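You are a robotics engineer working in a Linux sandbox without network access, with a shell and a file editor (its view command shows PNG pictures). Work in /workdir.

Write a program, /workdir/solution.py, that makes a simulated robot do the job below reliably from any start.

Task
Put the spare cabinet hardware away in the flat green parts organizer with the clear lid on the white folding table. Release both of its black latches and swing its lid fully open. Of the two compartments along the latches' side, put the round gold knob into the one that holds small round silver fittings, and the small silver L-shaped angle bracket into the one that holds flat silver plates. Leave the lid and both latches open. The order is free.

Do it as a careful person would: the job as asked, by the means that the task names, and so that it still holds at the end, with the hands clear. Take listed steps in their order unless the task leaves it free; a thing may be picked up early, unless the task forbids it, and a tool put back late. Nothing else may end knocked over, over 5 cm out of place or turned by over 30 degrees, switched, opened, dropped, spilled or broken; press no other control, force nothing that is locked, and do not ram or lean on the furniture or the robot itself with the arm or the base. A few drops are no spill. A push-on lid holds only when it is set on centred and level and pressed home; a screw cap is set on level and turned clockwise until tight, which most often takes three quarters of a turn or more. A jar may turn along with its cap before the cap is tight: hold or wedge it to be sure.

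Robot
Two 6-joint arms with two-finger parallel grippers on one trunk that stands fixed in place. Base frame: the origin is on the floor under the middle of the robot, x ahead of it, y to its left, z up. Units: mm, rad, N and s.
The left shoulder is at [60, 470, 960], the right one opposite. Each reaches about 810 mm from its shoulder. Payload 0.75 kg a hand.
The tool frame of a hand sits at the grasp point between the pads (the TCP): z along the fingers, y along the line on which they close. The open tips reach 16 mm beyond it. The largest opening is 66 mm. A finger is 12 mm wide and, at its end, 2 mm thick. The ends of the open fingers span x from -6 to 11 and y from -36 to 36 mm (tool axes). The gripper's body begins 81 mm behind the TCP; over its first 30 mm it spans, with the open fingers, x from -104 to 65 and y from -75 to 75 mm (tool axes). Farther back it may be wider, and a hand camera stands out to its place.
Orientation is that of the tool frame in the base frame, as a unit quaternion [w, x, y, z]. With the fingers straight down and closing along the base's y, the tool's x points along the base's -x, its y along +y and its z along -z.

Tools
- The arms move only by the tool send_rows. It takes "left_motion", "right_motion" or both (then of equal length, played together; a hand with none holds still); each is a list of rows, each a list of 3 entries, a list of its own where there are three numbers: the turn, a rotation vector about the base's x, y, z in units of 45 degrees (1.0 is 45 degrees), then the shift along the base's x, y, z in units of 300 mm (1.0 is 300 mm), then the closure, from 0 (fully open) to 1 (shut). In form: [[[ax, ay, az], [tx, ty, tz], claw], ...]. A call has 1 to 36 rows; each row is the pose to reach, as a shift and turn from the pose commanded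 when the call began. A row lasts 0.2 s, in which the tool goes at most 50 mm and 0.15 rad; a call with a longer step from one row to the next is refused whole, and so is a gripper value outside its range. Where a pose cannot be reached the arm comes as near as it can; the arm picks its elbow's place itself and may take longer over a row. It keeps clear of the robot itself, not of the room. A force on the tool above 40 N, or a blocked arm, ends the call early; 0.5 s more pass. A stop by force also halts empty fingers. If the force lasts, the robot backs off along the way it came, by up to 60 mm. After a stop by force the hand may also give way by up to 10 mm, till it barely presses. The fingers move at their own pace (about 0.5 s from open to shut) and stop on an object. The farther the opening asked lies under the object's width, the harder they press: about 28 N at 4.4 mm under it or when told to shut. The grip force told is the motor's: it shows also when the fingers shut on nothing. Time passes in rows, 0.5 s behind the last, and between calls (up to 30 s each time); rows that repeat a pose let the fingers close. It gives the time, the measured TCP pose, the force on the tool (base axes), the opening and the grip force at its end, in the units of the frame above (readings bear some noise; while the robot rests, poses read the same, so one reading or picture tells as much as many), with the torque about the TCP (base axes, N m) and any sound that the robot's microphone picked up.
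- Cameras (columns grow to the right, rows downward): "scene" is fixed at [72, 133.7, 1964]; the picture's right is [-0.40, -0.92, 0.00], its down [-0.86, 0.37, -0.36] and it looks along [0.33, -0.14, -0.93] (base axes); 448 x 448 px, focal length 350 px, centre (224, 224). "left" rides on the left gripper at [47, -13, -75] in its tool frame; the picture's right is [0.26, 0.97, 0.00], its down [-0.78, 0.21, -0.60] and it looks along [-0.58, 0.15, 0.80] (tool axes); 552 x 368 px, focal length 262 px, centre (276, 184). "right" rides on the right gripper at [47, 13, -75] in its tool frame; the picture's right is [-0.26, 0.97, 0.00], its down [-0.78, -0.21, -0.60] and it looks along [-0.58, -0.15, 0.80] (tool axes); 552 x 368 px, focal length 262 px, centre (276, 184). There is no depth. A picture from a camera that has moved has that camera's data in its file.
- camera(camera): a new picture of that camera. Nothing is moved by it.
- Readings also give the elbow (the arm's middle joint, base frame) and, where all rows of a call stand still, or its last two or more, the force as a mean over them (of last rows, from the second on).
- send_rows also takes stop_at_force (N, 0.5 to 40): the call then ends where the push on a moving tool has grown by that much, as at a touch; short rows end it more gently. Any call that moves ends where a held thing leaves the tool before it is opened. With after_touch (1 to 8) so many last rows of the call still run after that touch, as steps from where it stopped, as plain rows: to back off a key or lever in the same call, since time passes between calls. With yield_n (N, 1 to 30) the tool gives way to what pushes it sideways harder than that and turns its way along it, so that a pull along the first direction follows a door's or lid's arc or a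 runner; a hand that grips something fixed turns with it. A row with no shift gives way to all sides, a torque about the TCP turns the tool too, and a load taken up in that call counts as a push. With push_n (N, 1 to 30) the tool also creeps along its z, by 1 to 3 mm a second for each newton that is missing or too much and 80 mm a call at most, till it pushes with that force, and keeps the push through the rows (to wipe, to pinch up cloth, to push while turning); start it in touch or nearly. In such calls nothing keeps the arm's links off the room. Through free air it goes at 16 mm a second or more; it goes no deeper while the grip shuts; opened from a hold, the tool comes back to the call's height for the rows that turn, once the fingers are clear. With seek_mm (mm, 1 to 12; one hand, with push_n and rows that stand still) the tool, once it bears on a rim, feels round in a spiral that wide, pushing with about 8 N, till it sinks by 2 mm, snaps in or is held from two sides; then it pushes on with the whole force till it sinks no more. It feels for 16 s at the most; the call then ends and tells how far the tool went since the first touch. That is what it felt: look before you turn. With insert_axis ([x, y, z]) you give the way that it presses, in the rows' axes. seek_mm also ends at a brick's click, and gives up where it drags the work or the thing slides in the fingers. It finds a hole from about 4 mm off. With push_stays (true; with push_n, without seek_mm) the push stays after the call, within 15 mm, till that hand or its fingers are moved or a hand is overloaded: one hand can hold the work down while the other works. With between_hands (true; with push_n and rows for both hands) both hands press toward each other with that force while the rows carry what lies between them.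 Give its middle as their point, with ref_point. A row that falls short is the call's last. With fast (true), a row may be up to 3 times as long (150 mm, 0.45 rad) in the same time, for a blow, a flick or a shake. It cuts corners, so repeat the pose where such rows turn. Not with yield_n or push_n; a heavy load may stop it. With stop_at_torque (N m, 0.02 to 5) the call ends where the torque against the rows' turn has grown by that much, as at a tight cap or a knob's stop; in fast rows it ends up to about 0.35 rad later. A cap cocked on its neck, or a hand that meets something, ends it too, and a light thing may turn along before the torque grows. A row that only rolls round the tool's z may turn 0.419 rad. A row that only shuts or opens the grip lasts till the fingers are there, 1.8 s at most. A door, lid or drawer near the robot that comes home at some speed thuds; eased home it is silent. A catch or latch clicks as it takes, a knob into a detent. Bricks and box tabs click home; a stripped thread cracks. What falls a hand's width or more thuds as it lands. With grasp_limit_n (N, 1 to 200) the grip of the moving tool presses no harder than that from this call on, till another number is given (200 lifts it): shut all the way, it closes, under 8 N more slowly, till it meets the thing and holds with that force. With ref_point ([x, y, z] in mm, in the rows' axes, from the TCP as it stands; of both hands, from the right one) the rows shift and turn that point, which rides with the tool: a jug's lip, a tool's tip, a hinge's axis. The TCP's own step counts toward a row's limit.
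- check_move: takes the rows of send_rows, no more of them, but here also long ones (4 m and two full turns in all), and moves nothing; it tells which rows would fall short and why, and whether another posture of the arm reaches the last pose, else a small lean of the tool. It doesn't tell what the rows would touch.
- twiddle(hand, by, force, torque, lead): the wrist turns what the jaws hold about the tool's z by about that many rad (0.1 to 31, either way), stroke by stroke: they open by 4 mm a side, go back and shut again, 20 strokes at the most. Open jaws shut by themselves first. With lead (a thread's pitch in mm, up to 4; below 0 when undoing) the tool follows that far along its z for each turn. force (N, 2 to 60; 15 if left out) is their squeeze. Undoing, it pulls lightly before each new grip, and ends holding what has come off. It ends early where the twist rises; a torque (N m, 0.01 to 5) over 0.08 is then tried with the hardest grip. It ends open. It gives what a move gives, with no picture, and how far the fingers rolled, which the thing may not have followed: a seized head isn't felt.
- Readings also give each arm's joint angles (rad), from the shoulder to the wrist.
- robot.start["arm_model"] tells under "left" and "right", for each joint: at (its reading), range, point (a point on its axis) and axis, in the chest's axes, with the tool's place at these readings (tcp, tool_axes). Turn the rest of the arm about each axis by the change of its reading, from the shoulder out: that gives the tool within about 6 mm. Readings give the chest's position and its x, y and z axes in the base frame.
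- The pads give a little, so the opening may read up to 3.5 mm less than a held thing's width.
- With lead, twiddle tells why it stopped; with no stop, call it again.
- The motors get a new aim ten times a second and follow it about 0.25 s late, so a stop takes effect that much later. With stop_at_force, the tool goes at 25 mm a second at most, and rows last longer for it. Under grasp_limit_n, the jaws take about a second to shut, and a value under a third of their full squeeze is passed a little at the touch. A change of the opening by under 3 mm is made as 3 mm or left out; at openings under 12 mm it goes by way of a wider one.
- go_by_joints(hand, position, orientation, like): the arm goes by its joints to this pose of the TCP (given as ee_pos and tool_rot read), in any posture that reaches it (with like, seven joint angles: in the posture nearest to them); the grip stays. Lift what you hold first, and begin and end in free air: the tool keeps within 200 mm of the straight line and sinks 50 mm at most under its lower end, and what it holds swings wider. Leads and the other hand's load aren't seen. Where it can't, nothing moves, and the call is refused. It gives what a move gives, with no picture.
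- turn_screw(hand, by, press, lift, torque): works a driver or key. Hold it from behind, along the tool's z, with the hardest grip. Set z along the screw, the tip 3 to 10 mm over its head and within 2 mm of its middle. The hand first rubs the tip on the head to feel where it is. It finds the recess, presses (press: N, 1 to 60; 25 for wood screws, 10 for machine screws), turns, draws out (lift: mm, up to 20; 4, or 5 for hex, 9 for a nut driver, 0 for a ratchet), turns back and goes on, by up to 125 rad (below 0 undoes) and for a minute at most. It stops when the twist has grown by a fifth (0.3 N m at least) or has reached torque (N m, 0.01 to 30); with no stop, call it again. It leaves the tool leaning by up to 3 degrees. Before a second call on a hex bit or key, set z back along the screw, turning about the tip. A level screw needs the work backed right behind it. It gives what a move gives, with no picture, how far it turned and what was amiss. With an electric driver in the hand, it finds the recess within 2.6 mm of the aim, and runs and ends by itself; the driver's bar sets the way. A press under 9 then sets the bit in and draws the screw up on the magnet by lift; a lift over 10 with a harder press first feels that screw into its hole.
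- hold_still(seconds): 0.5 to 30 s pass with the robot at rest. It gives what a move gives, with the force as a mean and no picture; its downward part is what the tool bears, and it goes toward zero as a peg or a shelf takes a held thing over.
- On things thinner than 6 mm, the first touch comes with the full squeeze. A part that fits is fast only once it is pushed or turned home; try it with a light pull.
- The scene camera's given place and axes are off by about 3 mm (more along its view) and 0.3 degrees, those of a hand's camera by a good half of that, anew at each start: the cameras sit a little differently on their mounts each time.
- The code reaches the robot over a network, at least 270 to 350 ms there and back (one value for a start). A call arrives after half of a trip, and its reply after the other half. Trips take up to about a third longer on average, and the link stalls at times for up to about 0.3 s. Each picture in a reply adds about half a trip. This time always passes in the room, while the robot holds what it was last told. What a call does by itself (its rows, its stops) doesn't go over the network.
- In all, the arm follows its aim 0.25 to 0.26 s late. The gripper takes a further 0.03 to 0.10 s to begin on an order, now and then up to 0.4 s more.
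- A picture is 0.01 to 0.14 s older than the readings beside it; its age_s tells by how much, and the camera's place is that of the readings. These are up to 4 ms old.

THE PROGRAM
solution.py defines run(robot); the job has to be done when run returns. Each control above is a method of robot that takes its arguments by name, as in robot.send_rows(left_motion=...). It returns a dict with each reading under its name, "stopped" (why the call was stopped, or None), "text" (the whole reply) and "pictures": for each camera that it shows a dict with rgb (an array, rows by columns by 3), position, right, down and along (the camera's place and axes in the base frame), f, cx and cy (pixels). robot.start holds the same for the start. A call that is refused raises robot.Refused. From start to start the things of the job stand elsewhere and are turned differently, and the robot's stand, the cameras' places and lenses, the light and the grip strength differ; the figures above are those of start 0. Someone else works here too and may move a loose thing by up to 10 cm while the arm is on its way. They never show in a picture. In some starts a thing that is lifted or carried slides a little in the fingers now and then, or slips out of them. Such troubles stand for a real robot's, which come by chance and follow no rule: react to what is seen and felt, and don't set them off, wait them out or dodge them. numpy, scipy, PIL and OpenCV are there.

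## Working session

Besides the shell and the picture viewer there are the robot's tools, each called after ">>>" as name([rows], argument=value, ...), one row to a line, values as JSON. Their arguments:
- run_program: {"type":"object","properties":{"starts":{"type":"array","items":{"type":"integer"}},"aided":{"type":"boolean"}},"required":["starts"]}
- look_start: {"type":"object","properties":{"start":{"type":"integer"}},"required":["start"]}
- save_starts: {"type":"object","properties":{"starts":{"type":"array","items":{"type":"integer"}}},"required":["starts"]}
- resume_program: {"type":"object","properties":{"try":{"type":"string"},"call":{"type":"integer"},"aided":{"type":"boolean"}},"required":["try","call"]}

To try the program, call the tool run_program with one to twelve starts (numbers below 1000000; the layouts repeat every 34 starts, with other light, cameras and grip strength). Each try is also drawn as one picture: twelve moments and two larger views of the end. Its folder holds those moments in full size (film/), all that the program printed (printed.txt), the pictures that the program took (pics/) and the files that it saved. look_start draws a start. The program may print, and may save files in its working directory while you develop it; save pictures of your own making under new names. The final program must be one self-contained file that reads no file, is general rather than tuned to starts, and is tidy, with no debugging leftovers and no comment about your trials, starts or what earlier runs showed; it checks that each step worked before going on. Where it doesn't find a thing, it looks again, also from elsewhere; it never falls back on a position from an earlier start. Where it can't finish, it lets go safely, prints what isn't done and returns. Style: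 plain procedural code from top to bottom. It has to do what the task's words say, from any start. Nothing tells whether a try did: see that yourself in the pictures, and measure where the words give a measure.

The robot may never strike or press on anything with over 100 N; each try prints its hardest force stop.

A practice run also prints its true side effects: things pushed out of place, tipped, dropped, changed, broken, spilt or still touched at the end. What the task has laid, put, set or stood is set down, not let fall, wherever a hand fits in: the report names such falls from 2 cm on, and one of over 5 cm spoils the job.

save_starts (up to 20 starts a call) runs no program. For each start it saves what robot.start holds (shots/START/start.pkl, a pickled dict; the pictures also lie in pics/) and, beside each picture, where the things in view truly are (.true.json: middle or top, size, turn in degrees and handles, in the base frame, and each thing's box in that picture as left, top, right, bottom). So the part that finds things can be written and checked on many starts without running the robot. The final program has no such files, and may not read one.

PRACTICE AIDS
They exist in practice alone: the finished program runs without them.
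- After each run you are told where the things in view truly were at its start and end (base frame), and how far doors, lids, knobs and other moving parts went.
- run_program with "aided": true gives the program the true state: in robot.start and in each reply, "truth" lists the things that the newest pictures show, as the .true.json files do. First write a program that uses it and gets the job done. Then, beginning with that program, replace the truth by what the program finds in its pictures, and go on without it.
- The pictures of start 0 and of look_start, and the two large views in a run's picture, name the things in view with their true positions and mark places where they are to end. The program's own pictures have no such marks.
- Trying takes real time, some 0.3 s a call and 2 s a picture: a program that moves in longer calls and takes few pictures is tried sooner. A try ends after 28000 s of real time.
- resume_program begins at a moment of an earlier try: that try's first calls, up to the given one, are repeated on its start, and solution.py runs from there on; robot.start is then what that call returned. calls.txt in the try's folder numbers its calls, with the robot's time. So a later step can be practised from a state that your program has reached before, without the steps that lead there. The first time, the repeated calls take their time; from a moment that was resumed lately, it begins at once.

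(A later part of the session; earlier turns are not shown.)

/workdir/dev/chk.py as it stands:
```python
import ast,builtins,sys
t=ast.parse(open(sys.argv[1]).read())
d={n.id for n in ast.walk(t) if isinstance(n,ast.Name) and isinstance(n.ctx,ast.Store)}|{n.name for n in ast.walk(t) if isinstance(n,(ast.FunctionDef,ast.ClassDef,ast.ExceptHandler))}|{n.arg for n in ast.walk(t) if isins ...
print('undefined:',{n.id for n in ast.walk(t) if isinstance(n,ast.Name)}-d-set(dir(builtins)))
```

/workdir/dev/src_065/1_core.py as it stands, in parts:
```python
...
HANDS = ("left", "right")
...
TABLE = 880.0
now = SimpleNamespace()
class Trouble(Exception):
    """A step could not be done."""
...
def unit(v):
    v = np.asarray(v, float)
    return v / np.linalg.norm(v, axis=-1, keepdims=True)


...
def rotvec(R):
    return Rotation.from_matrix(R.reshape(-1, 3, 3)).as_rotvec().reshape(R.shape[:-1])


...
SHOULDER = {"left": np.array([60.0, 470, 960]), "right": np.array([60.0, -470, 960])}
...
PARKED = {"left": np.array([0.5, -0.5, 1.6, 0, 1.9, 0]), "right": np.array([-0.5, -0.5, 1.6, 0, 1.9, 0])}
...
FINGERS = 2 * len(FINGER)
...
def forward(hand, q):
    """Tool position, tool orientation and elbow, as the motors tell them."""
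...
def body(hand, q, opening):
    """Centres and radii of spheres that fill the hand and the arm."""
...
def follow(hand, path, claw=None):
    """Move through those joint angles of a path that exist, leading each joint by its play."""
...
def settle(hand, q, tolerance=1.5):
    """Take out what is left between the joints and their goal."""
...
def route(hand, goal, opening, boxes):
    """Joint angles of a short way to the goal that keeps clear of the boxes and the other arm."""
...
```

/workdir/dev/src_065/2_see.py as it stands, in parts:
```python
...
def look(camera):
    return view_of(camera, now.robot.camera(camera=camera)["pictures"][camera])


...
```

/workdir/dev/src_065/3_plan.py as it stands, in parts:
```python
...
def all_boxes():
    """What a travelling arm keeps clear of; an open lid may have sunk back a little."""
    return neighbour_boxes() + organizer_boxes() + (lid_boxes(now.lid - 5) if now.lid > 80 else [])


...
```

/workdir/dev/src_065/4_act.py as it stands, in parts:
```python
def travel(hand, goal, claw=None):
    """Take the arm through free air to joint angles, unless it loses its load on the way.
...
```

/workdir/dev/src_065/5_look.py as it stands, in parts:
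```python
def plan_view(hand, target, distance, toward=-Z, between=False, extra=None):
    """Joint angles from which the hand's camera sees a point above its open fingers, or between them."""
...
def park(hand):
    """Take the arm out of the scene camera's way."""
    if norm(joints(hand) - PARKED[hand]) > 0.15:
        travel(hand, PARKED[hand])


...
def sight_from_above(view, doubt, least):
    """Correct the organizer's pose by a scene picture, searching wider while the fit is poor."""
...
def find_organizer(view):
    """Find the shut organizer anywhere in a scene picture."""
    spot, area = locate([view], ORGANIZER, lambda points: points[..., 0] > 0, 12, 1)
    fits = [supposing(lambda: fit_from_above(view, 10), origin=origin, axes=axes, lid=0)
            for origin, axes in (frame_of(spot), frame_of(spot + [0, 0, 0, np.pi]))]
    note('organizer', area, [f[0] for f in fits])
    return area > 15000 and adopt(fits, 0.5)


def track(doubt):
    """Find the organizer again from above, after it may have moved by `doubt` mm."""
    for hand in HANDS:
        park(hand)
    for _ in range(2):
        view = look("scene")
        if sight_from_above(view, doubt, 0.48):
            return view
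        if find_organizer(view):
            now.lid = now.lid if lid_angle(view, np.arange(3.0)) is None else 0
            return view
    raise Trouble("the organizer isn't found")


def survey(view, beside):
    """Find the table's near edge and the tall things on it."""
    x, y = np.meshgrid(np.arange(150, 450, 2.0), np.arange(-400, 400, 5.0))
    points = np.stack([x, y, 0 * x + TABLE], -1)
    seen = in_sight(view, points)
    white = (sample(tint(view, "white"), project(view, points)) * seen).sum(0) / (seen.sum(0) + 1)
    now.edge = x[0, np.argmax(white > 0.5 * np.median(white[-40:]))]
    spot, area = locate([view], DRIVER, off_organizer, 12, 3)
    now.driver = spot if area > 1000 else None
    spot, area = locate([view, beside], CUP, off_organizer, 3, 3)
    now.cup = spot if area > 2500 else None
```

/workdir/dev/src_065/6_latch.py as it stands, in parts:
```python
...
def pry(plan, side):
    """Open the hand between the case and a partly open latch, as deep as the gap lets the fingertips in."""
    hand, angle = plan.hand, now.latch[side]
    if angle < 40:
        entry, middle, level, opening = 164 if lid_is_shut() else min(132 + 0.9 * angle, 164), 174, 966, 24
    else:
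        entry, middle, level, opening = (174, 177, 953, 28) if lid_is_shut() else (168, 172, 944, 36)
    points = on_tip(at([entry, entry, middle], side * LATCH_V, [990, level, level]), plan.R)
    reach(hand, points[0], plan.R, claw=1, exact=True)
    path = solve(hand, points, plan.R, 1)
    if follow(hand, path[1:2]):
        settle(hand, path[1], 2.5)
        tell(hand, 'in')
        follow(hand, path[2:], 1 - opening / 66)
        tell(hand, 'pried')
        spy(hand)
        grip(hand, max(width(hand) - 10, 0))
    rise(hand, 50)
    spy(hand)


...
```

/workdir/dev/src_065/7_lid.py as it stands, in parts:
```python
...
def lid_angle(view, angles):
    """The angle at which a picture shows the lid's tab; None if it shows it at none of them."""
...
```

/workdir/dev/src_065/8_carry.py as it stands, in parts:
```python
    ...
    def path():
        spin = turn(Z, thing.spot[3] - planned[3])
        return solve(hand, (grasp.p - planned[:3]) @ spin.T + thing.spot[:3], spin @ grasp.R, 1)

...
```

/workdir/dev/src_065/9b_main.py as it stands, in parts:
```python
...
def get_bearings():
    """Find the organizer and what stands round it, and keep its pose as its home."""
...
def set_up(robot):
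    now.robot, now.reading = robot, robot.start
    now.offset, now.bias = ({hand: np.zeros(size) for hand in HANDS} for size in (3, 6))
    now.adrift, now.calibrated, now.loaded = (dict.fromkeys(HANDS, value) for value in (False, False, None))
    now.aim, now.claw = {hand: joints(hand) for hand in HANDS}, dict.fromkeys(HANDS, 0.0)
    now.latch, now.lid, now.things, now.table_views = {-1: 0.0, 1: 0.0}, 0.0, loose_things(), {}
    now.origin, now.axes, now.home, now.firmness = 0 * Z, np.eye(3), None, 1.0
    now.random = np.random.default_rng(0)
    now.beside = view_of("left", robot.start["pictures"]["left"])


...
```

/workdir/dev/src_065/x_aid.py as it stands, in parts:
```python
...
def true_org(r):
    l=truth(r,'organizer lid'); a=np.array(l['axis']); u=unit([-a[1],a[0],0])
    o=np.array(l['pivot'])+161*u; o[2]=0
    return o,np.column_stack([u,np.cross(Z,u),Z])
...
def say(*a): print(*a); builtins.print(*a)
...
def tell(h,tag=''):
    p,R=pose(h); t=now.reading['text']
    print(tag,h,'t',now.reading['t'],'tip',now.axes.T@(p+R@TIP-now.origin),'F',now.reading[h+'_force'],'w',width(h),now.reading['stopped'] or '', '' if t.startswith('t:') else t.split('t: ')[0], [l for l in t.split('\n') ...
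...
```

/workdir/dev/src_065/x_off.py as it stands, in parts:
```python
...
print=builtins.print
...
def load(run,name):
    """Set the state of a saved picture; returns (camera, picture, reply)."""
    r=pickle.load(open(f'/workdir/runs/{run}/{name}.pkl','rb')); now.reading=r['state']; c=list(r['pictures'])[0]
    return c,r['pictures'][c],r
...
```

```bash
cd /workdir && sed -n 75,135p runs/065_start2101/log.txt | cut -c1-190
```

```text
      TRUE left latch 0 right latch 60 lid -0 moved [20.2 28.2] 5.8
    sight left [0.71, 0.78, 0.88] [ 0.2  0.1  0.1 -0.2  0.5 -0.   0.   0.1  0.  -0.1 -0.7 -0. ]
    angles 1 [0.83, 0.78, 0.75, 0.72, 0.63, 0.53, 0.51, 0.44, 0.36, 0.3]
    latch 1 60.00
    spread -1 left 17.54 30.73
    sight left [0.91] [ 0.1 -0.1 -0.1 -0.2  0.1 -0.1  0.1  0.   0.1 -0.4 -0.   0.1]
set 7.2 left t 224.8 tip [130.5 -63.7 980.5] F [14.2, -16.3, 0.6] w 13.0   
pressed 4.9 left t 227.0 tip [128.8 -64.3 976.6] F [9.4, -13.0, 15.1] w 12.6   
lean 6.7 left t 228.4 tip [129.1 -64.  976.8] F [-13.0, 11.8, 5.2] w 13.2   
open 5.9 left t 229.8 tip [128.7 -65.4 977. ] F [11.0, -16.3, 23.3] w 23.2   
open 5.5 left t 231.2 tip [132.2 -64.3 977.5] F [13.8, -21.8, 22.3] w 33.7   
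open 4.9 left t 232.7 tip [139.1 -64.  977.4] F [13.5, -20.7, 22.6] w 48.4   
      TRUE left latch 16 right latch 60 lid -0 moved [27.8 25.4] 6.9
eased left t 234.1 tip [142.2 -63.3 978.5] F [-4.9, 0.8, 7.3] w 48.4   
eased left t 235.2 tip [147.6 -61.8 978.1] F [-12.7, 10.4, 0.6] w 48.2   
eased left t 236.2 tip [150.8 -61.6 979.3] F [-15.3, 14.4, -4.0] w 47.7   
eased left t 237.2 tip [153.1 -62.4 984.5] F [-14.8, 15.6, -6.6] w 47.7   
shut 9.2 left t 239.2 tip [171.7 -64.1 977. ] F [16.8, -18.9, 2.5] w 0.0   
      TRUE left latch 19 right latch 60 lid -0 moved [33.9 24.7] 9.2
    sight left [0.69, 0.77, 0.81] [-0.5 -0.2 -0.1 -0.8 -0.   0.4 -0.  -0.3  0.3  0.1  1.6  1.2]
    sight left [0.81, 0.75, 0.68] [ 0.1  0.3  0.2 -0.1  0.1 -0.1  0.   0.  -0.2 -0.1 -0.2 -0.1]
    angles -1 [0.32, 0.34, 0.34, 0.34, 0.35, 0.36, 0.4, 0.48, 0.94, 0.94]
    latch -1 20.00
    spread -1 left 11.59 25.90
    sight left [0.9] [ 0.  -0.2 -0.1 -0.3  0.  -0.1  0.  -0.   0.1 -0.1  0.  -0.1]
in left t 256.8 tip [166.4 -68.2 981.5] F [1.1, -2.5, 3.4] w 0.0 stopped in row 1 (left hand): the force on the tool passed its limit at 40 N (the readings are from after the stop); the comm
pried left t 257.8 tip [174.6 -68.7 982.5] F [13.6, -12.6, 15.0] w 23.8   
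      TRUE left latch 16 right latch 60 lid -0 moved [33.4 23.5] 8.0
      TRUE left latch 23 right latch 60 lid -0 moved [33.4 23.5] 8.0
    sight left [0.82, 0.78, 0.75] [ 0.  -0.2 -0.1 -0.1 -0.  -0.1 -0.   0.   0.1  0.1 -0.1 -0.3]
    angles -1 [0.36, 0.37, 0.37, 0.36, 0.43, 0.47, 0.57, 0.95, 0.96, 0.66]
    latch -1 25.00
    spread -1 left 11.79 25.90
    sight left [0.89] [-0.   0.2  0.1 -0.1 -0.2 -0.1 -0.   0.  -0.2  0.1 -0.1  0.1]
in left t 273.9 tip [163.8 -66.3 966.1] F [-1.1, 0.5, -9.3] w 0.0   
pried left t 274.9 tip [174.2 -65.6 961. ] F [17.2, -16.6, 2.6] w 23.9   
      TRUE left latch 60 right latch 60 lid -0 moved [28.8 22.4] 6.9
      TRUE left latch 60 right latch 60 lid -0 moved [28.8 22.4] 6.9
    sight left [0.73, 0.81, 0.95] [ 0.1 -0.1  0.   0.2  0.3  0.  -0.   0.1  0.1  0.1 -0.4 -0.4]
    angles -1 [1.0, 0.99, 0.87, 0.77, 0.61, 0.59, 0.63, 0.57, 0.58, 0.53]
    latch -1 60.00
    above 0.93 [ 1.9  0.7  0.4 -1.4]
    spot knob [660.  494.3 880.   -0.1] 536.31  
    spot bracket [464.  256.6 880.    4. ] 850.47  
    best pose 26.46 [28.8 21.6  0. ] 6.97
    delivery knob 13.13
    delivery bracket 7.97
    slide left [0. 0. 0.] 0.00
    lift left 4.14
    sight left [0.77] [ 0.4 -0.1 -0.2  0.4 -0.5 -0.6  0.3  0.1  0.2 -1.2 -0.3  0. ]
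    sight left [0.83] [ 0.2  0.1  0.1  0.2  0.  -0.2  0.1  0.1  0.  -0.1 -0.2  0. ]
to tab left t 315.1 tip [181.2  -7.3 979.8] F [1.5, -0.9, -6.7] w 65.8   
to tab left t 318.4 tip [168.   -5.7 962.5] F [-5.1, -0.3, -7.5] w 65.8   
to tab left t 321.5 tip [167.3   3.  966. ] F [1.0, 1.9, -7.1] w 65.8   
to tab left t 324.9 tip [162.2   2.  965.8] F [-5.2, 10.0, 22.3] w 64.7   
      TRUE left latch 60 right latch 60 lid -0 moved [25.2 23.1] 8.6
      TRUE left latch 60 right latch 60 lid 0 moved [24.9 23.7] 9.2
    above 0.94 [ 0.7 -0.1  0.7 -1.4]
    lid angle 1.00 1.00 1.00 1.00
    above 0.94 [ 0.   0.   0.  -1.4]
    angles -1 [0.98, 1.0, 1.0, 0.96, 0.94, 0.81, 0.79, 0.65, 0.5, 0.43]
```

```bash
cd /workdir && cat dev/all.py && cat dev/e32.py && python - <<'E'
import re
p='/workdir/src/6_latch.py'; s=open(p).read()
old='''        settle(hand, path[1], 2.5)
        tell(hand, 'in')
        follow(hand, path[2:], 1 - opening / 66)
'''
new='''        settle(hand, path[1], 2.5)
        tell(hand, 'in')
    if not now.reading["stopped"]:
        follow(hand, path[2:], 1 - opening / 66)
'''
assert old in s; open(p,'w').write(s.replace(old,new))
E
grep -n "find_organizer\|now.beside\|now.edge =" src/*.py
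```

```text
import glob,time
exec(''.join(open(f).read() for f in sorted(glob.glob('/workdir/src/[0-9]*.py'))+['/workdir/src/x_aid.py','/workdir/src/x_off.py']))

def dev_start(robot):
    if 'truth' in robot.start: now.true0=true_org(robot.start)
    pickle.dump(robot.start,open('start.pkl','wb'))
    class Wrap:
        def __getattr__(s,k): return getattr(robot,k)
        def camera(s,**k): now.last_pic=robot.camera(**k); return now.last_pic
    now.robot=Wrap(); now.last_pic=robot.start
def dev_end():
    spy('scene'); say('cpu %.0f t %.0f'%(time.process_time(),now.reading['t']))
_run=run
def run(robot):
    try: _run(robot)
    except Exception:
        import traceback; say(traceback.format_exc())

def run(robot):
    class W:
        start=pickle.load(open('/workdir/runs/054_start2061/start.pkl','rb'))
        def __getattr__(s,k): return getattr(robot,k)
        def camera(s,**k): now.last_pic=robot.camera(**k); return now.last_pic
    try:
        set_up(W()); now.true0=true_org(W.start); now.last_pic=W.start
        v=view_of('scene',W.start['pictures']['scene']); find_organizer(v); survey(v,now.beside); now.home=now.origin,now.axes
        now.reading=robot.hold_still(seconds=0.5)
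        for h in HANDS: now.adrift[h]=True; now.claw[h]=1-width(h)/66; anchor(h)
        r=robot.camera(camera='scene'); now.origin,now.axes=true_org(r); now.lid=105; now.latch={-1:60,1:60}
        b=now.things[1]; now.things=[b]; b.spot=np.array([*(now.cup[:2]+[160,50]),TABLE,0]); b.parked=True
        do_job()
        dev_end()
    except Exception:
        import traceback; say(traceback.format_exc())
src/5_look.py:119:def find_organizer(view):
src/5_look.py:136:        if find_organizer(view):
src/5_look.py:148:    now.edge = x[0, np.argmax(white > 0.5 * np.median(white[-40:]))]
src/9b_main.py:79:    if not find_organizer(view):
src/9b_main.py:83:    survey(view, now.beside)
src/9b_main.py:142:    now.beside = view_of("left", robot.start["pictures"]["left"])
src/x_aid.py:48:    find_organizer(V['scene']); survey(V['scene'],V['left'])
```

```bash
cd /workdir && python - <<'E'
p='/workdir/src/5_look.py'; s=open(p).read()
old=s[s.index('def track(doubt):'):s.index('def survey(')]
new='''def search_organizer():
    """Look for the organizer with each hand's camera, from high over the table."""
    middle = np.array([450, 0, TABLE])
    for hand in HANDS:
        goal = plan_view(hand, middle, 640, unit(middle - SHOULDER[hand] - 600 * Z))
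        if goal is not None:
            travel(hand, goal, 0)
            found = find_organizer(look(hand))
            park(hand)
            if found:
                return True
    return False


def track(doubt):
    """Find the organizer again from above, after it may have moved by `doubt` mm."""
    for hand in HANDS:
        park(hand)
    for attempt in range(3):
        if attempt == 2 and not search_organizer():
            break
        view = look("scene")
        if sight_from_above(view, doubt, 0.48):
            return view
        if find_organizer(view):
            now.lid = now.lid if lid_angle(view, np.arange(3.0)) is None else 0
            return view
    raise Trouble("the organizer isn't found")


'''
s=s.replace(old,new)
s=s.replace('"""Find the shut organizer anywhere in a scene picture."""','"""Find the shut organizer anywhere in a picture."""')
open(p,'w').write(s)
p='/workdir/src/9b_main.py'; s=open(p).read()
old='''    if not find_organizer(view):
        for hand in HANDS:
            follow(hand, PARKED[hand][None])
        raise Trouble("the organizer isn't found")
    survey(view, now.beside)
'''
new='''    if not find_organizer(view):
        view = track(10)
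    survey(view, now.beside)
'''
assert old in s; s=s.replace(old,new)
old='''    now.origin, now.axes, now.home, now.firmness = 0 * Z, np.eye(3), None, 1.0
'''
new='''    now.origin, now.axes, now.home, now.firmness = 0 * Z, np.eye(3), None, 1.0
    now.edge, now.driver, now.cup = 150.0, None, None
'''
assert old in s; s=s.replace(old,new)
open(p,'w').write(s)
E
cat src/x_off.py | head -60
cat > /tmp/t.py <<'E'
exec(open('/workdir/dev/all.py').read())
import pickle
class Rb: start=pickle.load(open('/workdir/runs/065_start2101/start.pkl','rb'))
set_up(Rb())
middle=np.array([450,0,TABLE])
for hand in HANDS:
    g=plan_view(hand, middle, 640, unit(middle - SHOULDER[hand] - 600 * Z))
    builtins.print(hand,g, forward(hand,g)[0], body(hand,g,66)[0][:FINGERS+40,2].min(), forward(hand,PARKED[hand])[0])
    way=route(hand,g,66,all_boxes()); builtins.print(way)
    q=np.linspace(way[0],way[-1],10); builtins.print(forward(hand,q)[0])
E
OMP_NUM_THREADS=1 python /tmp/t.py
```

```text
import json
print=builtins.print
def layout(i):
    class Rb: start=pickle.load(open(f'/workdir/shots/{i}/start.pkl','rb'))
    begin(Rb)
    r={'truth':json.load(open(f'/workdir/shots/{i}/pics/000_scene.true.json'))['things']}
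    now.origin,now.axes=true_org(r); now.latch={-1:0.,1:0.}; now.lid=0
    d=truth(r,'impact driver')
    now.driver=None
    if d: now.driver=np.array(d['centre'][:2]+[TABLE,np.radians(d['yaw'])])
    else: now.driver=np.array({4:[430,-200],6:[380,-150],12:[380,-50],18:[430,-100]}.get(i%34,[0,0])+[TABLE,.1745])
    r0={'truth':json.load(open(f'/workdir/shots/{i%34}/pics/000_scene.true.json'))['things']}
    if not d and truth(r0,'impact driver'): d=truth(r0,'impact driver'); now.driver=np.array(d['centre'][:2]+[TABLE,np.radians(d['yaw'])])
    now.cup=np.array(truth(r0,'green parts cup')['centre'][:2]+[TABLE,0.]); now.edge=now.cup[0]-76
    return r

def load(run,name):
    """Set the state of a saved picture; returns (camera, picture, reply)."""
    r=pickle.load(open(f'/workdir/runs/{run}/{name}.pkl','rb')); now.reading=r['state']; c=list(r['pictures'])[0]
    return c,r['pictures'][c],r
def draw(view,marks,pts=None,s=2,extra=None):
    im=rgb_of(view); im=cv2.resize(im,None,fx=s,fy=s,interpolation=cv2.INTER_CUBIC)
    px=project(view,marks.points if pts is None else pts)
    for p,k in zip(px,marks.kind): cv2.circle(im,tuple(np.round(((p+.5)*s-.5)*8).astype(int).tolist()),7,[(255,0,0),(255,0,255),(0,0,255),(255,255,0),(255,0,0)][k],-1,shift=3)
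    if extra: cv2.putText(im,extra,(5,20),0,0.6,(255,255,0),2)
    return im
def sheet(ims,cols,out='/workdir/dev/m.png',scale=1):
    h=max(i.shape[0] for i in ims); w=max(i.shape[1] for i in ims); W=np.zeros((h*((len(ims)+cols-1)//cols),w*cols,3),'uint8')
    for k,i in enumerate(ims): W[k//cols*h:k//cols*h+i.shape[0],k%cols*w:k%cols*w+i.shape[1]]=i
    Image.fromarray(cv2.resize(W,None,fx=scale,fy=scale,interpolation=cv2.INTER_AREA)).save(out)

def rgb_of(view):
    g=view.light+view.green*2/3; m=view.light-view.green/3
    return np.clip(np.exp(np.stack([m+view.warm/2,g,m-view.warm/2],-1))*230-20,0,255).astype('uint8')
def wrap(a): return (a+180)%360-180
def true_things(r):
    k,b=loose_things()
    for t,n in((k,'brass cabinet knob'),(b,'angle bracket')):
        x=truth(r,n); t.spot=np.array(x['centre'][:2]+[TABLE,np.radians(x['yaw'])])
    k.side,b.side=1,-1
    return [k,b]
def load_pic(run,name,width_=66):
    """State from a run's own picture (hand camera): joints by IK of the pose as read."""
    hand=name.split('_')[1]; j=json.load(open(f'/workdir/runs/{run}/pics/{name}.json'))
    j=j.get('camera',j) if isinstance(j.get('camera'),dict) else j
    pic={k:np.array(j[k]) if isinstance(j[k],list) else j[k] for k in j}; pic['rgb']=np.array(Image.open(f'/workdir/runs/{run}/pics/{name}.png').convert('RGB'))
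    return hand,pic

def undump(f):
    import os
    d=pickle.load(open(f,'rb')); un=lambda v:SimpleNamespace(**{k:(x.astype('float32') if getattr(x,'size',0)>999 else x) for k,x in vars(v).items()})
    class Rb: start=pickle.load(open(os.path.dirname(f)+'/start.pkl','rb'))
    vars(now).update(d['state']); now.robot=Rb; now.table_views={h:[un(v) for v in vs] for h,vs in now.table_views.items()}
    return {k:un(v) if hasattr(v,'light') else v for k,v in d.items()}
def dump(*a,**k): pass
def dump_spot(*a): pass
left [-0.6 -0.5  1.3 -0.2  1.8  0.3] [ 221.2  309.9 1278.5] 1168.4547573652542 [ 239.4  568.  1190.1]
[[ 0.  -0.3  1.6 -0.   1.9  0. ]
 [-0.6 -0.5  1.3 -0.2  1.8  0.3]]
[[ 300.5  470.5 1158.1]
 [ 300.6  449.9 1170.3]
 [ 298.4  429.3 1182.9]
 [ 293.9  409.  1195.8]
 [ 287.   389.4 1209. ]
 [ 278.   370.7 1222.5]
 [ 266.7  353.1 1236.3]
 [ 253.4  336.9 1250.2]
 [ 238.1  322.5 1264.3]
 [ 221.2  309.9 1278.5]]
right [ 0.5 -0.4  1.2  0.3  1.9  0. ] [ 234.3 -297.2 1296.5] 1174.8516985391593 [ 239.4 -568.  1190.1]
[[-0.  -0.3  1.6  0.   1.9  0. ]
 [ 0.5 -0.4  1.2  0.3  1.9  0. ]]
[[ 300.8 -470.1 1157.7]
 [ 303.4 -448.8 1171.8]
 [ 303.4 -427.4 1186.4]
 [ 300.8 -406.1 1201.5]
 [ 295.8 -385.2 1216.8]
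 [ 288.1 -365.  1232.5]
 [ 278.1 -345.8 1248.3]
 [ 265.6 -327.9 1264.3]
 [ 251.  -311.6 1280.4]
 [ 234.3 -297.2 1296.5]]
```

```bash
cd /workdir && python - <<'E'
p='/workdir/src/9b_main.py'; s=open(p).read()
old='''    if not find_organizer(view):
        view = track(10)
'''
new='''    if not find_organizer(view):
        if not search_organizer():
            raise Trouble("the organizer isn't found")
        view = track(10)
'''
assert old in s; s=s.replace(old,new); open(p,'w').write(s)
E
cat > dev/e33.py <<'E'

_find=find_organizer
def find_organizer(view):
    if not view.close: return False
    ok=_find(view)
    say('hand find',ok,(now.origin-now.true0[0])[:2],np.degrees(rotvec(now.axes@now.true0[1].T)[2]).round(1))
    return ok
def run(robot):
    try:
        set_up(robot); now.true0=true_org(robot.start); now.last_pic=robot.start
        get_bearings()
        say('final',(now.origin-now.true0[0])[:2],np.degrees(rotvec(now.axes@now.true0[1].T)[2]).round(1),now.edge,now.driver,now.cup)
    except Exception:
        import traceback; say(traceback.format_exc())
E
./mk e33
```

```text
(no output)
```

>>> run_program(starts=[3,12,25], aided=true)

```text
start 3: the program ran to its end; ended at 16 s after 8 calls; force stops 0; side effects: none; picture: runs/066_start3/film.png
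truly, at the start (base frame, mm): organizer left latch middle [600.0, -196.0, 957.0], turned to 0.0 degrees (shut 0.0, open 60.0); organizer right latch middle [518.0, -96.0, 957.0], turned to 0.0 degrees (shut 0.0, open 60.0); organizer lid middle [437.0, -246.0, 970.0], turned to -0.0 degrees (shut 0.0, open 105.0); brass cabinet knob middle [444.0, 15.0, 893.0], turned -28.0 degrees; organizer's front right compartment top [458.0, -155.0, 884.0], turned 131.0 degrees; angle bracket middle [345.0, 3.0, 900.0], turned -180.0 degrees; impact driver middle [430.0, -500.0, 1018.0], turned 10.0 degrees; impact driver chuck middle [509.0, -486.0, 1071.0], turned to 0.0 degrees (shut 0.0, open 360.0); impact driver battery middle [435.0, -499.0, 908.0], turned 10.0 degrees; door damper middle [390.0, -364.0, 891.0], turned 131.0 degrees; plinth clip pack middle [450.0, 390.0, 896.0], turned 0.0 degrees; impact driver battery release catch middle [494.0, -489.0, 908.0], turned to -0.0 degrees (shut 0.0, open 14.0); green parts cup middle [370.0, 260.0, 935.0], turned -90.0 degrees; fluted dowel middle [330.0, -291.0, 889.0], turned 134.0 degrees; door damper middle [439.0, -324.0, 891.0], turned 133.0 degrees; fluted dowel middle [301.0, -254.0, 889.0], turned 127.0 degrees
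truly, at the end (base frame, mm): organizer left latch middle [600.0, -196.0, 957.0], turned to 0.0 degrees (shut 0.0, open 60.0); organizer right latch middle [518.0, -96.0, 957.0], turned to 0.0 degrees (shut 0.0, open 60.0); organizer lid middle [437.0, -246.0, 970.0], turned to -0.0 degrees (shut 0.0, open 105.0); brass cabinet knob middle [444.0, 15.0, 893.0], turned -28.0 degrees; organizer's front right compartment top [458.0, -155.0, 884.0], turned 131.0 degrees; angle bracket middle [345.0, 3.0, 900.0], turned -180.0 degrees; impact driver middle [430.0, -500.0, 1018.0], turned 10.0 degrees; impact driver chuck middle [509.0, -486.0, 1071.0], turned to 0.0 degrees (shut 0.0, open 360.0); twist drill bit middle [350.0, -670.0, 884.0], turned -90.0 degrees; impact driver battery middle [435.0, -499.0, 908.0], turned 10.0 degrees; lid middle [600.0, -690.0, 1120.0], turned -90.0 degrees; impact driver battery release catch middle [494.0, -489.0, 908.0], turned to -0.0 degrees (shut 0.0, open 14.0); door damper middle [390.0, -364.0, 891.0], turned 131.0 degrees; plinth clip pack middle [450.0, 390.0, 896.0], turned 0.0 degrees; door damper middle [439.0, -324.0, 891.0], turned 133.0 degrees; green parts cup middle [370.0, 260.0, 935.0], turned -90.0 degrees
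truly, parts that move: organizer left latch turns from 0 (shut) to 60 (open) degrees: 0 at the start, 0 to 0 on the way, 0 at the end; organizer right latch turns from 0 (shut) to 60 (open) degrees: 0 at the start, 0 to 0 on the way, 0 at the end; organizer lid turns from 0 (shut) to 105 (open) degrees: -0 at the start, -0 to -0 on the way, -0 at the end; impact driver chuck turns from 0 (shut) to 360 (open) degrees: 0 at the start, 0 to 0 on the way, 0 at the end; impact driver battery release catch turns from 0 (shut) to 14 (open) degrees: -0 at the start, -0 to -0 on the way, -0 at the end
hand find False [-437.6  246. ] -39.3
hand find True [  5.5 -18.2] -1.3
final [-5.6  3.3] -0.1 296.0 [ 425.9 -504.   880.     0.1] [363.2 261.2 880.   -0. ]

start 12: the program ran to its end; ended at 11 s after 6 calls; force stops 0; side effects: none; picture: runs/066_start12/film.png
truly, at the start (base frame, mm): organizer left latch middle [213.0, 202.0, 957.0], turned to 0.0 degrees (shut 0.0, open 60.0); organizer right latch middle [238.0, 75.0, 957.0], turned to 0.0 degrees (shut 0.0, open 60.0); organizer lid middle [380.0, 169.0, 970.0], turned to -0.0 degrees (shut 0.0, open 105.0); brass cabinet knob middle [389.0, 374.0, 893.0], turned 12.0 degrees; organizer's front right compartment top [319.0, 99.0, 884.0], turned -77.0 degrees; angle bracket middle [295.0, 356.0, 900.0], turned -53.0 degrees; cup hinge middle [350.0, 550.0, 888.0], turned -30.0 degrees; carpenter pencil middle [317.0, 630.0, 883.0], turned 0.0 degrees; green parts cup middle [320.0, 710.0, 935.0], turned -90.0 degrees; hinge pack middle [490.0, 602.0, 893.0], turned 1.0 degrees; hinge pack middle [510.0, 625.0, 919.0], turned 9.0 degrees; hinge mounting plate middle [322.0, 241.0, 889.0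], turned -74.0 degrees; hinge leaflet middle [520.0, 505.0, 880.0], its own corners [[434.0, 540.0, 880.0], [461.0, 434.0, 880.0], [606.0, 470.0, 880.0], [579.0, 576.0, 881.0]], 100% lying open; hinge mounting plate middle [260.0, 229.0, 889.0], turned -79.0 degrees; twist drill bit middle [300.0, -220.0, 884.0], turned -90.0 degrees; door damper middle [415.0, 239.0, 891.0], turned -75.0 degrees
truly, at the end (base frame, mm): organizer left latch middle [213.0, 202.0, 957.0], turned to 0.0 degrees (shut 0.0, open 60.0); organizer right latch middle [238.0, 75.0, 957.0], turned to 0.0 degrees (shut 0.0, open 60.0); organizer lid middle [380.0, 169.0, 970.0], turned to -0.0 degrees (shut 0.0, open 105.0); brass cabinet knob middle [389.0, 374.0, 893.0], turned 12.0 degrees; organizer's front right compartment top [319.0, 99.0, 884.0], turned -77.0 degrees; angle bracket middle [295.0, 356.0, 900.0], turned -53.0 degrees; green parts cup middle [320.0, 710.0, 935.0], turned -90.0 degrees; carpenter pencil middle [317.0, 630.0, 883.0], turned 0.0 degrees; cup hinge middle [350.0, 550.0, 888.0], turned -30.0 degrees; cam fitting middle [305.0, 725.0, 890.0], turned -95.0 degrees; hinge pack middle [510.0, 625.0, 919.0], turned 9.0 degrees; hinge pack middle [490.0, 602.0, 893.0], turned 1.0 degrees; hinge pack middle [520.0, 650.0, 893.0], turned 3.0 degrees; hinge leaflet middle [520.0, 505.0, 880.0], its own corners [[434.0, 540.0, 880.0], [461.0, 434.0, 880.0], [606.0, 470.0, 880.0], [579.0, 576.0, 881.0]], 100% lying open; plinth clip pack middle [400.0, 840.0, 896.0], turned 0.0 degrees
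truly, parts that move: organizer left latch turns from 0 (shut) to 60 (open) degrees: 0 at the start, 0 to 0 on the way, 0 at the end; organizer right latch turns from 0 (shut) to 60 (open) degrees: 0 at the start, 0 to 0 on the way, 0 at the end; organizer lid turns from 0 (shut) to 105 (open) degrees: -0 at the start, -0 to -0 on the way, -0 at the end
hand find True [-1.6 -9.5] 0.1
final [-1.2 -0.2] -0.2 230.0 [383.6 -51.1 880.    0.1] [321.  710.  880.    1.6]

start 25: the program ran to its end; ended at 10 s after 6 calls; force stops 0; side effects: none; picture: runs/066_start25/film.png
truly, at the start (base frame, mm): organizer left latch middle [233.0, -51.0, 957.0], turned to 0.0 degrees (shut 0.0, open 60.0); organizer right latch middle [231.0, -181.0, 957.0], turned to 0.0 degrees (shut 0.0, open 60.0); organizer lid middle [390.0, -119.0, 970.0], turned to -0.0 degrees (shut 0.0, open 105.0); brass cabinet knob middle [405.0, 52.0, 893.0], turned -142.0 degrees; angle bracket middle [312.0, 73.0, 900.0], turned 115.0 degrees; impact driver middle [380.0, -450.0, 1018.0], turned 10.0 degrees; impact driver chuck middle [459.0, -436.0, 1071.0], turned to 0.0 degrees (shut 0.0, open 360.0); impact driver battery middle [385.0, -449.0, 908.0], turned 10.0 degrees; plinth clip pack middle [400.0, 440.0, 896.0], turned 0.0 degrees; green parts cup middle [320.0, 310.0, 935.0], turned -90.0 degrees; lid middle [550.0, -640.0, 1120.0], turned -90.0 degrees; cam fitting middle [305.0, 325.0, 890.0], turned -95.0 degrees; cam fitting middle [335.0, 325.0, 890.0], turned -93.0 degrees; twist drill bit middle [300.0, -620.0, 884.0], turned -90.0 degrees; cam fitting middle [304.0, 296.0, 890.0], turned -88.0 degrees; cam fitting middle [336.0, 294.0, 890.0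], turned -93.0 degrees
truly, at the end (base frame, mm): organizer left latch middle [233.0, -51.0, 957.0], turned to 0.0 degrees (shut 0.0, open 60.0); organizer right latch middle [231.0, -181.0, 957.0], turned to 0.0 degrees (shut 0.0, open 60.0); organizer lid middle [390.0, -119.0, 970.0], turned to -0.0 degrees (shut 0.0, open 105.0); brass cabinet knob middle [405.0, 52.0, 893.0], turned -142.0 degrees; angle bracket middle [312.0, 73.0, 900.0], turned 115.0 degrees; impact driver middle [380.0, -450.0, 1018.0], turned 10.0 degrees; impact driver trigger middle [413.0, -444.0, 1025.0], slid to -0.0 (shut 0.0, open 8.0); impact driver chuck middle [459.0, -436.0, 1071.0], turned to 0.0 degrees (shut 0.0, open 360.0); twist drill bit middle [300.0, -620.0, 884.0], turned -90.0 degrees; lid middle [550.0, -640.0, 1120.0], turned -90.0 degrees; impact driver battery middle [385.0, -449.0, 908.0], turned 10.0 degrees; plinth clip pack middle [400.0, 440.0, 896.0], turned 0.0 degrees; green parts cup middle [320.0, 310.0, 935.0], turned -90.0 degrees; water bottle middle [550.0, -640.0, 1001.0], turned -90.0 degrees
truly, parts that move: organizer left latch turns from 0 (shut) to 60 (open) degrees: 0 at the start, 0 to 0 on the way, 0 at the end; organizer right latch turns from 0 (shut) to 60 (open) degrees: 0 at the start, 0 to 0 on the way, 0 at the end; organizer lid turns from 0 (shut) to 105 (open) degrees: -0 at the start, -0 to -0 on the way, -0 at the end; impact driver chuck turns from 0 (shut) to 360 (open) degrees: 0 at the start, 0 to 0 on the way, 0 at the end; impact driver trigger slides from 0 (shut) to 8 (open) mm: -0 at the start, -0 to -0 on the way, -0 at the end
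hand find True [ -9.2 -13.8] -0.1
final [3.2 0.5] -0.4 240.0 [ 388.1 -451.6  880.     6.4] [320.  302.  880.    1.5]
```

```bash
cd /workdir && ./mkfinal && python dev/chk.py solution.py; cp solution.py dev/final_c.py; cp -r src dev/src_067; grep -n "truth\|pickle\|open(" solution.py | head
```

```text
2189 lines; longest 120
undefined: set()
```

>>> run_program(starts=[2064,2065,2066,2067,2068,2069,2070,2071,2072,2073,3060,3061])

```text
start 2064: the program ran to its end; ended at 678 s after 335 calls; force stops 0; side effects: none; picture: runs/067_start2064/film.png
truly, at the start (base frame, mm): organizer left latch middle [445.0, -142.0, 957.0], turned to 0.0 degrees (shut 0.0, open 60.0); organizer right latch middle [575.0, -130.0, 957.0], turned to 0.0 degrees (shut 0.0, open 60.0); organizer lid middle [495.0, 21.0, 970.0], turned to -0.0 degrees (shut 0.0, open 105.0); brass cabinet knob middle [496.0, 242.0, 893.0], turned 1.0 degrees; organizer's front right compartment top [559.0, -47.0, 884.0], turned 7.0 degrees; angle bracket middle [372.0, 261.0, 900.0], turned 149.0 degrees; organizer's front left compartment top [445.0, -58.0, 884.0], turned 7.0 degrees; green parts cup middle [420.0, 510.0, 935.0], turned -90.0 degrees; cam fitting middle [405.0, 525.0, 890.0], turned -95.0 degrees; twist drill bit middle [400.0, -420.0, 884.0], turned -90.0 degrees; cam fitting middle [436.0, 494.0, 890.0], turned -93.0 degrees; carpenter pencil middle [417.0, 430.0, 883.0], turned 0.0 degrees; cam fitting middle [435.0, 525.0, 890.0], turned -93.0 degrees; impact driver middle [480.0, -250.0, 1018.0], turned 10.0 degrees; impact driver direction switch middle [491.0, -252.0, 1039.0], slid to 0.0 (shut 0.0, open 7.0); cup hinge middle [450.0, 350.0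, 888.0], turned -30.0 degrees
truly, at the end (base frame, mm): organizer left latch middle [359.0, -135.0, 941.0], turned to 60.0 degrees (shut 0.0, open 60.0); organizer right latch middle [485.0, -168.0, 941.0], turned to 60.0 degrees (shut 0.0, open 60.0); organizer lid middle [525.0, 238.0, 1106.0], turned to 104.5 degrees (shut 0.0, open 105.0); brass cabinet knob middle [496.0, -64.0, 898.0], turned 113.0 degrees; organizer's front right compartment top [506.0, -58.0, 884.0], turned -13.0 degrees; angle bracket middle [390.0, -30.0, 907.0], turned -148.0 degrees; organizer's front left compartment top [395.0, -29.0, 884.0], turned -13.0 degrees; green parts cup middle [420.0, 510.0, 935.0], turned -90.0 degrees; cam fitting middle [405.0, 525.0, 890.0], turned -95.0 degrees; twist drill bit middle [400.0, -420.0, 884.0], turned -90.0 degrees; carpenter pencil middle [418.0, 430.0, 883.0], turned 0.0 degrees; plinth clip pack middle [500.0, 640.0, 896.0], turned 0.0 degrees; cup hinge middle [450.0, 350.0, 888.0], turned -30.0 degrees; impact driver middle [480.0, -250.0, 1018.0], turned 10.0 degrees; impact driver direction switch middle [491.0, -252.0, 1039.0], slid to 0.0 (shut 0.0, open 7.0)
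truly, parts that move: organizer left latch turns from 0 (shut) to 60 (open) degrees: 0 at the start, 0 to 60 on the way, 60 at the end; organizer right latch turns from 0 (shut) to 60 (open) degrees: 0 at the start, 0 to 60 on the way, 60 at the end; organizer lid turns from 0 (shut) to 105 (open) degrees: -0 at the start, -0 to 104.5 on the way, 104.5 at the end; impact driver direction switch slides from 0 (shut) to 7 (open) mm: 0 at the start, 0 to 0 on the way, 0 at the end; impact driver chuck turns from 0 (shut) to 360 (open) degrees: 0 at the start, 0 to 0 on the way, 0 at the end; impact driver battery release catch turns from 0 (shut) to 14 (open) degrees: -0 at the start, -0 to -0 on the way, -0 at the end; impact driver trigger slides from 0 (shut) to 8 (open) mm: -0 at the start, -0 to -0 on the way, -0 at the end; open hinge carton front flap turns from 0 (shut) to 120 (open) degrees: 61.9 at the start, 61.2 to 61.9 on the way, 61.2 at the end

start 2065: the program ran to its end; ended at 314 s after 187 calls; force stops 0; side effects: none; picture: runs/067_start2065/film.png
truly, at the start (base frame, mm): organizer left latch middle [233.0, -51.0, 957.0], turned to 0.0 degrees (shut 0.0, open 60.0); organizer right latch middle [231.0, -181.0, 957.0], turned to 0.0 degrees (shut 0.0, open 60.0); organizer lid middle [390.0, -119.0, 970.0], turned to -0.0 degrees (shut 0.0, open 105.0); brass cabinet knob middle [405.0, 52.0, 893.0], turned -142.0 degrees; organizer's front right compartment top [315.0, -175.0, 884.0], turned -89.0 degrees; angle bracket middle [312.0, 73.0, 900.0], turned 115.0 degrees; impact driver middle [380.0, -450.0, 1018.0], turned 10.0 degrees; impact driver chuck middle [459.0, -436.0, 1071.0], turned to 0.0 degrees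 (shut 0.0, open 360.0); impact driver battery middle [385.0, -449.0, 908.0], turned 10.0 degrees; plinth clip pack middle [400.0, 440.0, 896.0], turned 0.0 degrees; green parts cup middle [320.0, 310.0, 935.0], turned -90.0 degrees; lid middle [550.0, -640.0, 1120.0], turned -90.0 degrees; cam fitting middle [305.0, 325.0, 890.0], turned -95.0 degrees; cam fitting middle [335.0, 325.0, 890.0], turned -93.0 degrees; twist drill bit middle [300.0, -620.0, 884.0], turned -90.0 degrees; cam fitting middle [304.0, 296.0, 890.0], turned -88.0 degrees
truly, at the end (base frame, mm): organizer left latch middle [225.0, -49.0, 941.0], turned to 60.0 degrees (shut 0.0, open 60.0); organizer right latch middle [223.0, -179.0, 941.0], turned to 60.0 degrees (shut 0.0, open 60.0); organizer lid middle [628.0, -120.0, 1105.0], turned to 105.0 degrees (shut 0.0, open 105.0); brass cabinet knob middle [334.0, -173.0, 897.0], turned 4.0 degrees; organizer's front right compartment top [334.0, -173.0, 884.0], turned -89.0 degrees; angle bracket middle [329.0, -56.0, 906.0], turned -168.0 degrees; organizer's front left compartment top [336.0, -59.0, 884.0], turned -89.0 degrees; impact driver middle [380.0, -450.0, 1018.0], turned 10.0 degrees; impact driver chuck middle [459.0, -436.0, 1071.0], turned to 0.0 degrees (shut 0.0, open 360.0); twist drill bit middle [300.0, -620.0, 884.0], turned -90.0 degrees; lid middle [550.0, -640.0, 1120.0], turned -90.0 degrees; impact driver battery middle [385.0, -449.0, 908.0], turned 10.0 degrees; green parts cup middle [320.0, 310.0, 935.0], turned -90.0 degrees; water bottle middle [550.0, -640.0, 1001.0], turned -90.0 degrees; cam fitting middle [305.0, 325.0, 890.0], turned -95.0 degrees; cam fitting middle [335.0, 325.0, 890.0], turned -93.0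 degrees
truly, parts that move: organizer left latch turns from 0 (shut) to 60 (open) degrees: 0 at the start, 0 to 60 on the way, 60 at the end; organizer right latch turns from 0 (shut) to 60 (open) degrees: 0 at the start, 0 to 60 on the way, 60 at the end; organizer lid turns from 0 (shut) to 105 (open) degrees: -0 at the start, -0 to 105 on the way, 105 at the end; impact driver chuck turns from 0 (shut) to 360 (open) degrees: 0 at the start, 0 to 0 on the way, 0 at the end

start 2066: the program ran to its end; ended at 698 s after 318 calls; force stops 0; side effects: none; picture: runs/067_start2066/film.png
truly, at the start (base frame, mm): organizer left latch middle [478.0, -144.0, 957.0], turned to 0.0 degrees (shut 0.0, open 60.0); organizer right latch middle [559.0, -43.0, 957.0], turned to 0.0 degrees (shut 0.0, open 60.0); organizer lid middle [395.0, 5.0, 970.0], turned to -0.0 degrees (shut 0.0, open 105.0); brass cabinet knob middle [364.0, 255.0, 893.0], turned -137.0 degrees; organizer's front right compartment top [489.0, 3.0, 884.0], turned 53.0 degrees; angle bracket middle [288.0, 237.0, 900.0], turned 34.0 degrees; organizer's front left compartment top [417.0, -86.0, 884.0], turned 53.0 degrees; green parts cup middle [320.0, 510.0, 935.0], turned -90.0 degrees; lid middle [550.0, -440.0, 1120.0], turned -90.0 degrees; impact driver middle [380.0, -250.0, 1018.0], turned 10.0 degrees; cam fitting middle [304.0, 496.0, 890.0], turned -88.0 degrees; cam fitting middle [336.0, 494.0, 890.0], turned -93.0 degrees; cam fitting middle [305.0, 525.0, 890.0], turned -95.0 degrees; cam fitting middle [335.0, 525.0, 890.0], turned -93.0 degrees; carpenter pencil middle [317.0, 430.0, 883.0], turned 0.0 degrees; twist drill bit middle [300.0, -420.0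, 884.0], turned -90.0 degrees
truly, at the end (base frame, mm): organizer left latch middle [422.0, -157.0, 941.0], turned to 60.0 degrees (shut 0.0, open 60.0); organizer right latch middle [535.0, -93.0, 941.0], turned to 60.0 degrees (shut 0.0, open 60.0); organizer lid middle [280.0, 226.0, 1105.0], turned to 105.0 degrees (shut 0.0, open 105.0); brass cabinet knob middle [470.0, 4.0, 897.0], turned 131.0 degrees; organizer's front right compartment top [473.0, 0.0, 884.0], turned 31.0 degrees; angle bracket middle [379.0, -59.0, 907.0], turned -41.0 degrees; organizer's front left compartment top [374.0, -56.0, 884.0], turned 31.0 degrees; green parts cup middle [320.0, 510.0, 935.0], turned -90.0 degrees; cam fitting middle [305.0, 525.0, 890.0], turned -95.0 degrees; cam fitting middle [335.0, 525.0, 890.0], turned -93.0 degrees; carpenter pencil middle [318.0, 430.0, 883.0], turned 0.0 degrees; plinth clip pack middle [400.0, 640.0, 896.0], turned 0.0 degrees; twist drill bit middle [300.0, -420.0, 884.0], turned -90.0 degrees; impact driver middle [380.0, -250.0, 1018.0], turned 10.0 degrees; cup hinge middle [350.0, 350.0, 888.0], turned -30.0 degrees; water bottle middle [550.0, -440.0, 1001.0], turned -90.0 degrees
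truly, parts that move: organizer left latch turns from 0 (shut) to 60 (open) degrees: 0 at the start, 0 to 60 on the way, 60 at the end; organizer right latch turns from 0 (shut) to 60 (open) degrees: 0 at the start, 0 to 60 on the way, 60 at the end; organizer lid turns from 0 (shut) to 105 (open) degrees: -0 at the start, -0 to 105 on the way, 105 at the end; impact driver chuck turns from 0 (shut) to 360 (open) degrees: 0 at the start, 0 to 0 on the way, 0 at the end; open hinge carton front flap turns from 0 (shut) to 120 (open) degrees: 62 at the start, 61.1 to 62 on the way, 61.1 at the end; impact driver trigger slides from 0 (shut) to 8 (open) mm: -0 at the start, -0 to -0 on the way, -0 at the end; impact driver battery release catch turns from 0 (shut) to 14 (open) degrees: -0 at the start, -0 to -0 on the way, -0 at the end; impact driver direction switch slides from 0 (shut) to 7 (open) mm: 0 at the start, 0 to 0 on the way, 0 at the end

start 2067: the program ran to its end; ended at 609 s after 317 calls; force stops 0; side effects: none; picture: runs/067_start2067/film.png
truly, at the start (base frame, mm): organizer left latch middle [562.0, 139.0, 957.0], turned to 0.0 degrees (shut 0.0, open 60.0); organizer right latch middle [432.0, 138.0, 957.0], turned to 0.0 degrees (shut 0.0, open 60.0); organizer lid middle [498.0, -19.0, 970.0], turned to -0.0 degrees (shut 0.0, open 105.0); brass cabinet knob middle [546.0, 207.0, 893.0], turned -70.0 degrees; organizer's front right compartment top [441.0, 55.0, 884.0], turned -178.0 degrees; angle bracket middle [475.0, 200.0, 900.0], turned 175.0 degrees; organizer's front left compartment top [555.0, 55.0, 884.0], turned -178.0 degrees; green parts cup middle [470.0, 460.0, 935.0], turned -90.0 degrees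; cam fitting middle [455.0, 475.0, 890.0], turned -95.0 degrees; twist drill bit middle [450.0, -470.0, 884.0], turned -90.0 degrees; impact driver middle [530.0, -300.0, 1018.0], turned 10.0 degrees; cam fitting middle [485.0, 475.0, 890.0], turned -93.0 degrees; cam fitting middle [486.0, 444.0, 890.0], turned -93.0 degrees; carpenter pencil middle [467.0, 380.0, 883.0], turned 0.0 degrees; impact driver chuck middle [609.0, -286.0, 1071.0], turned to 0.0 degrees (shut 0.0, open 360.0); cup hinge middle [500.0, 300.0, 888.0], turned -30.0 degrees
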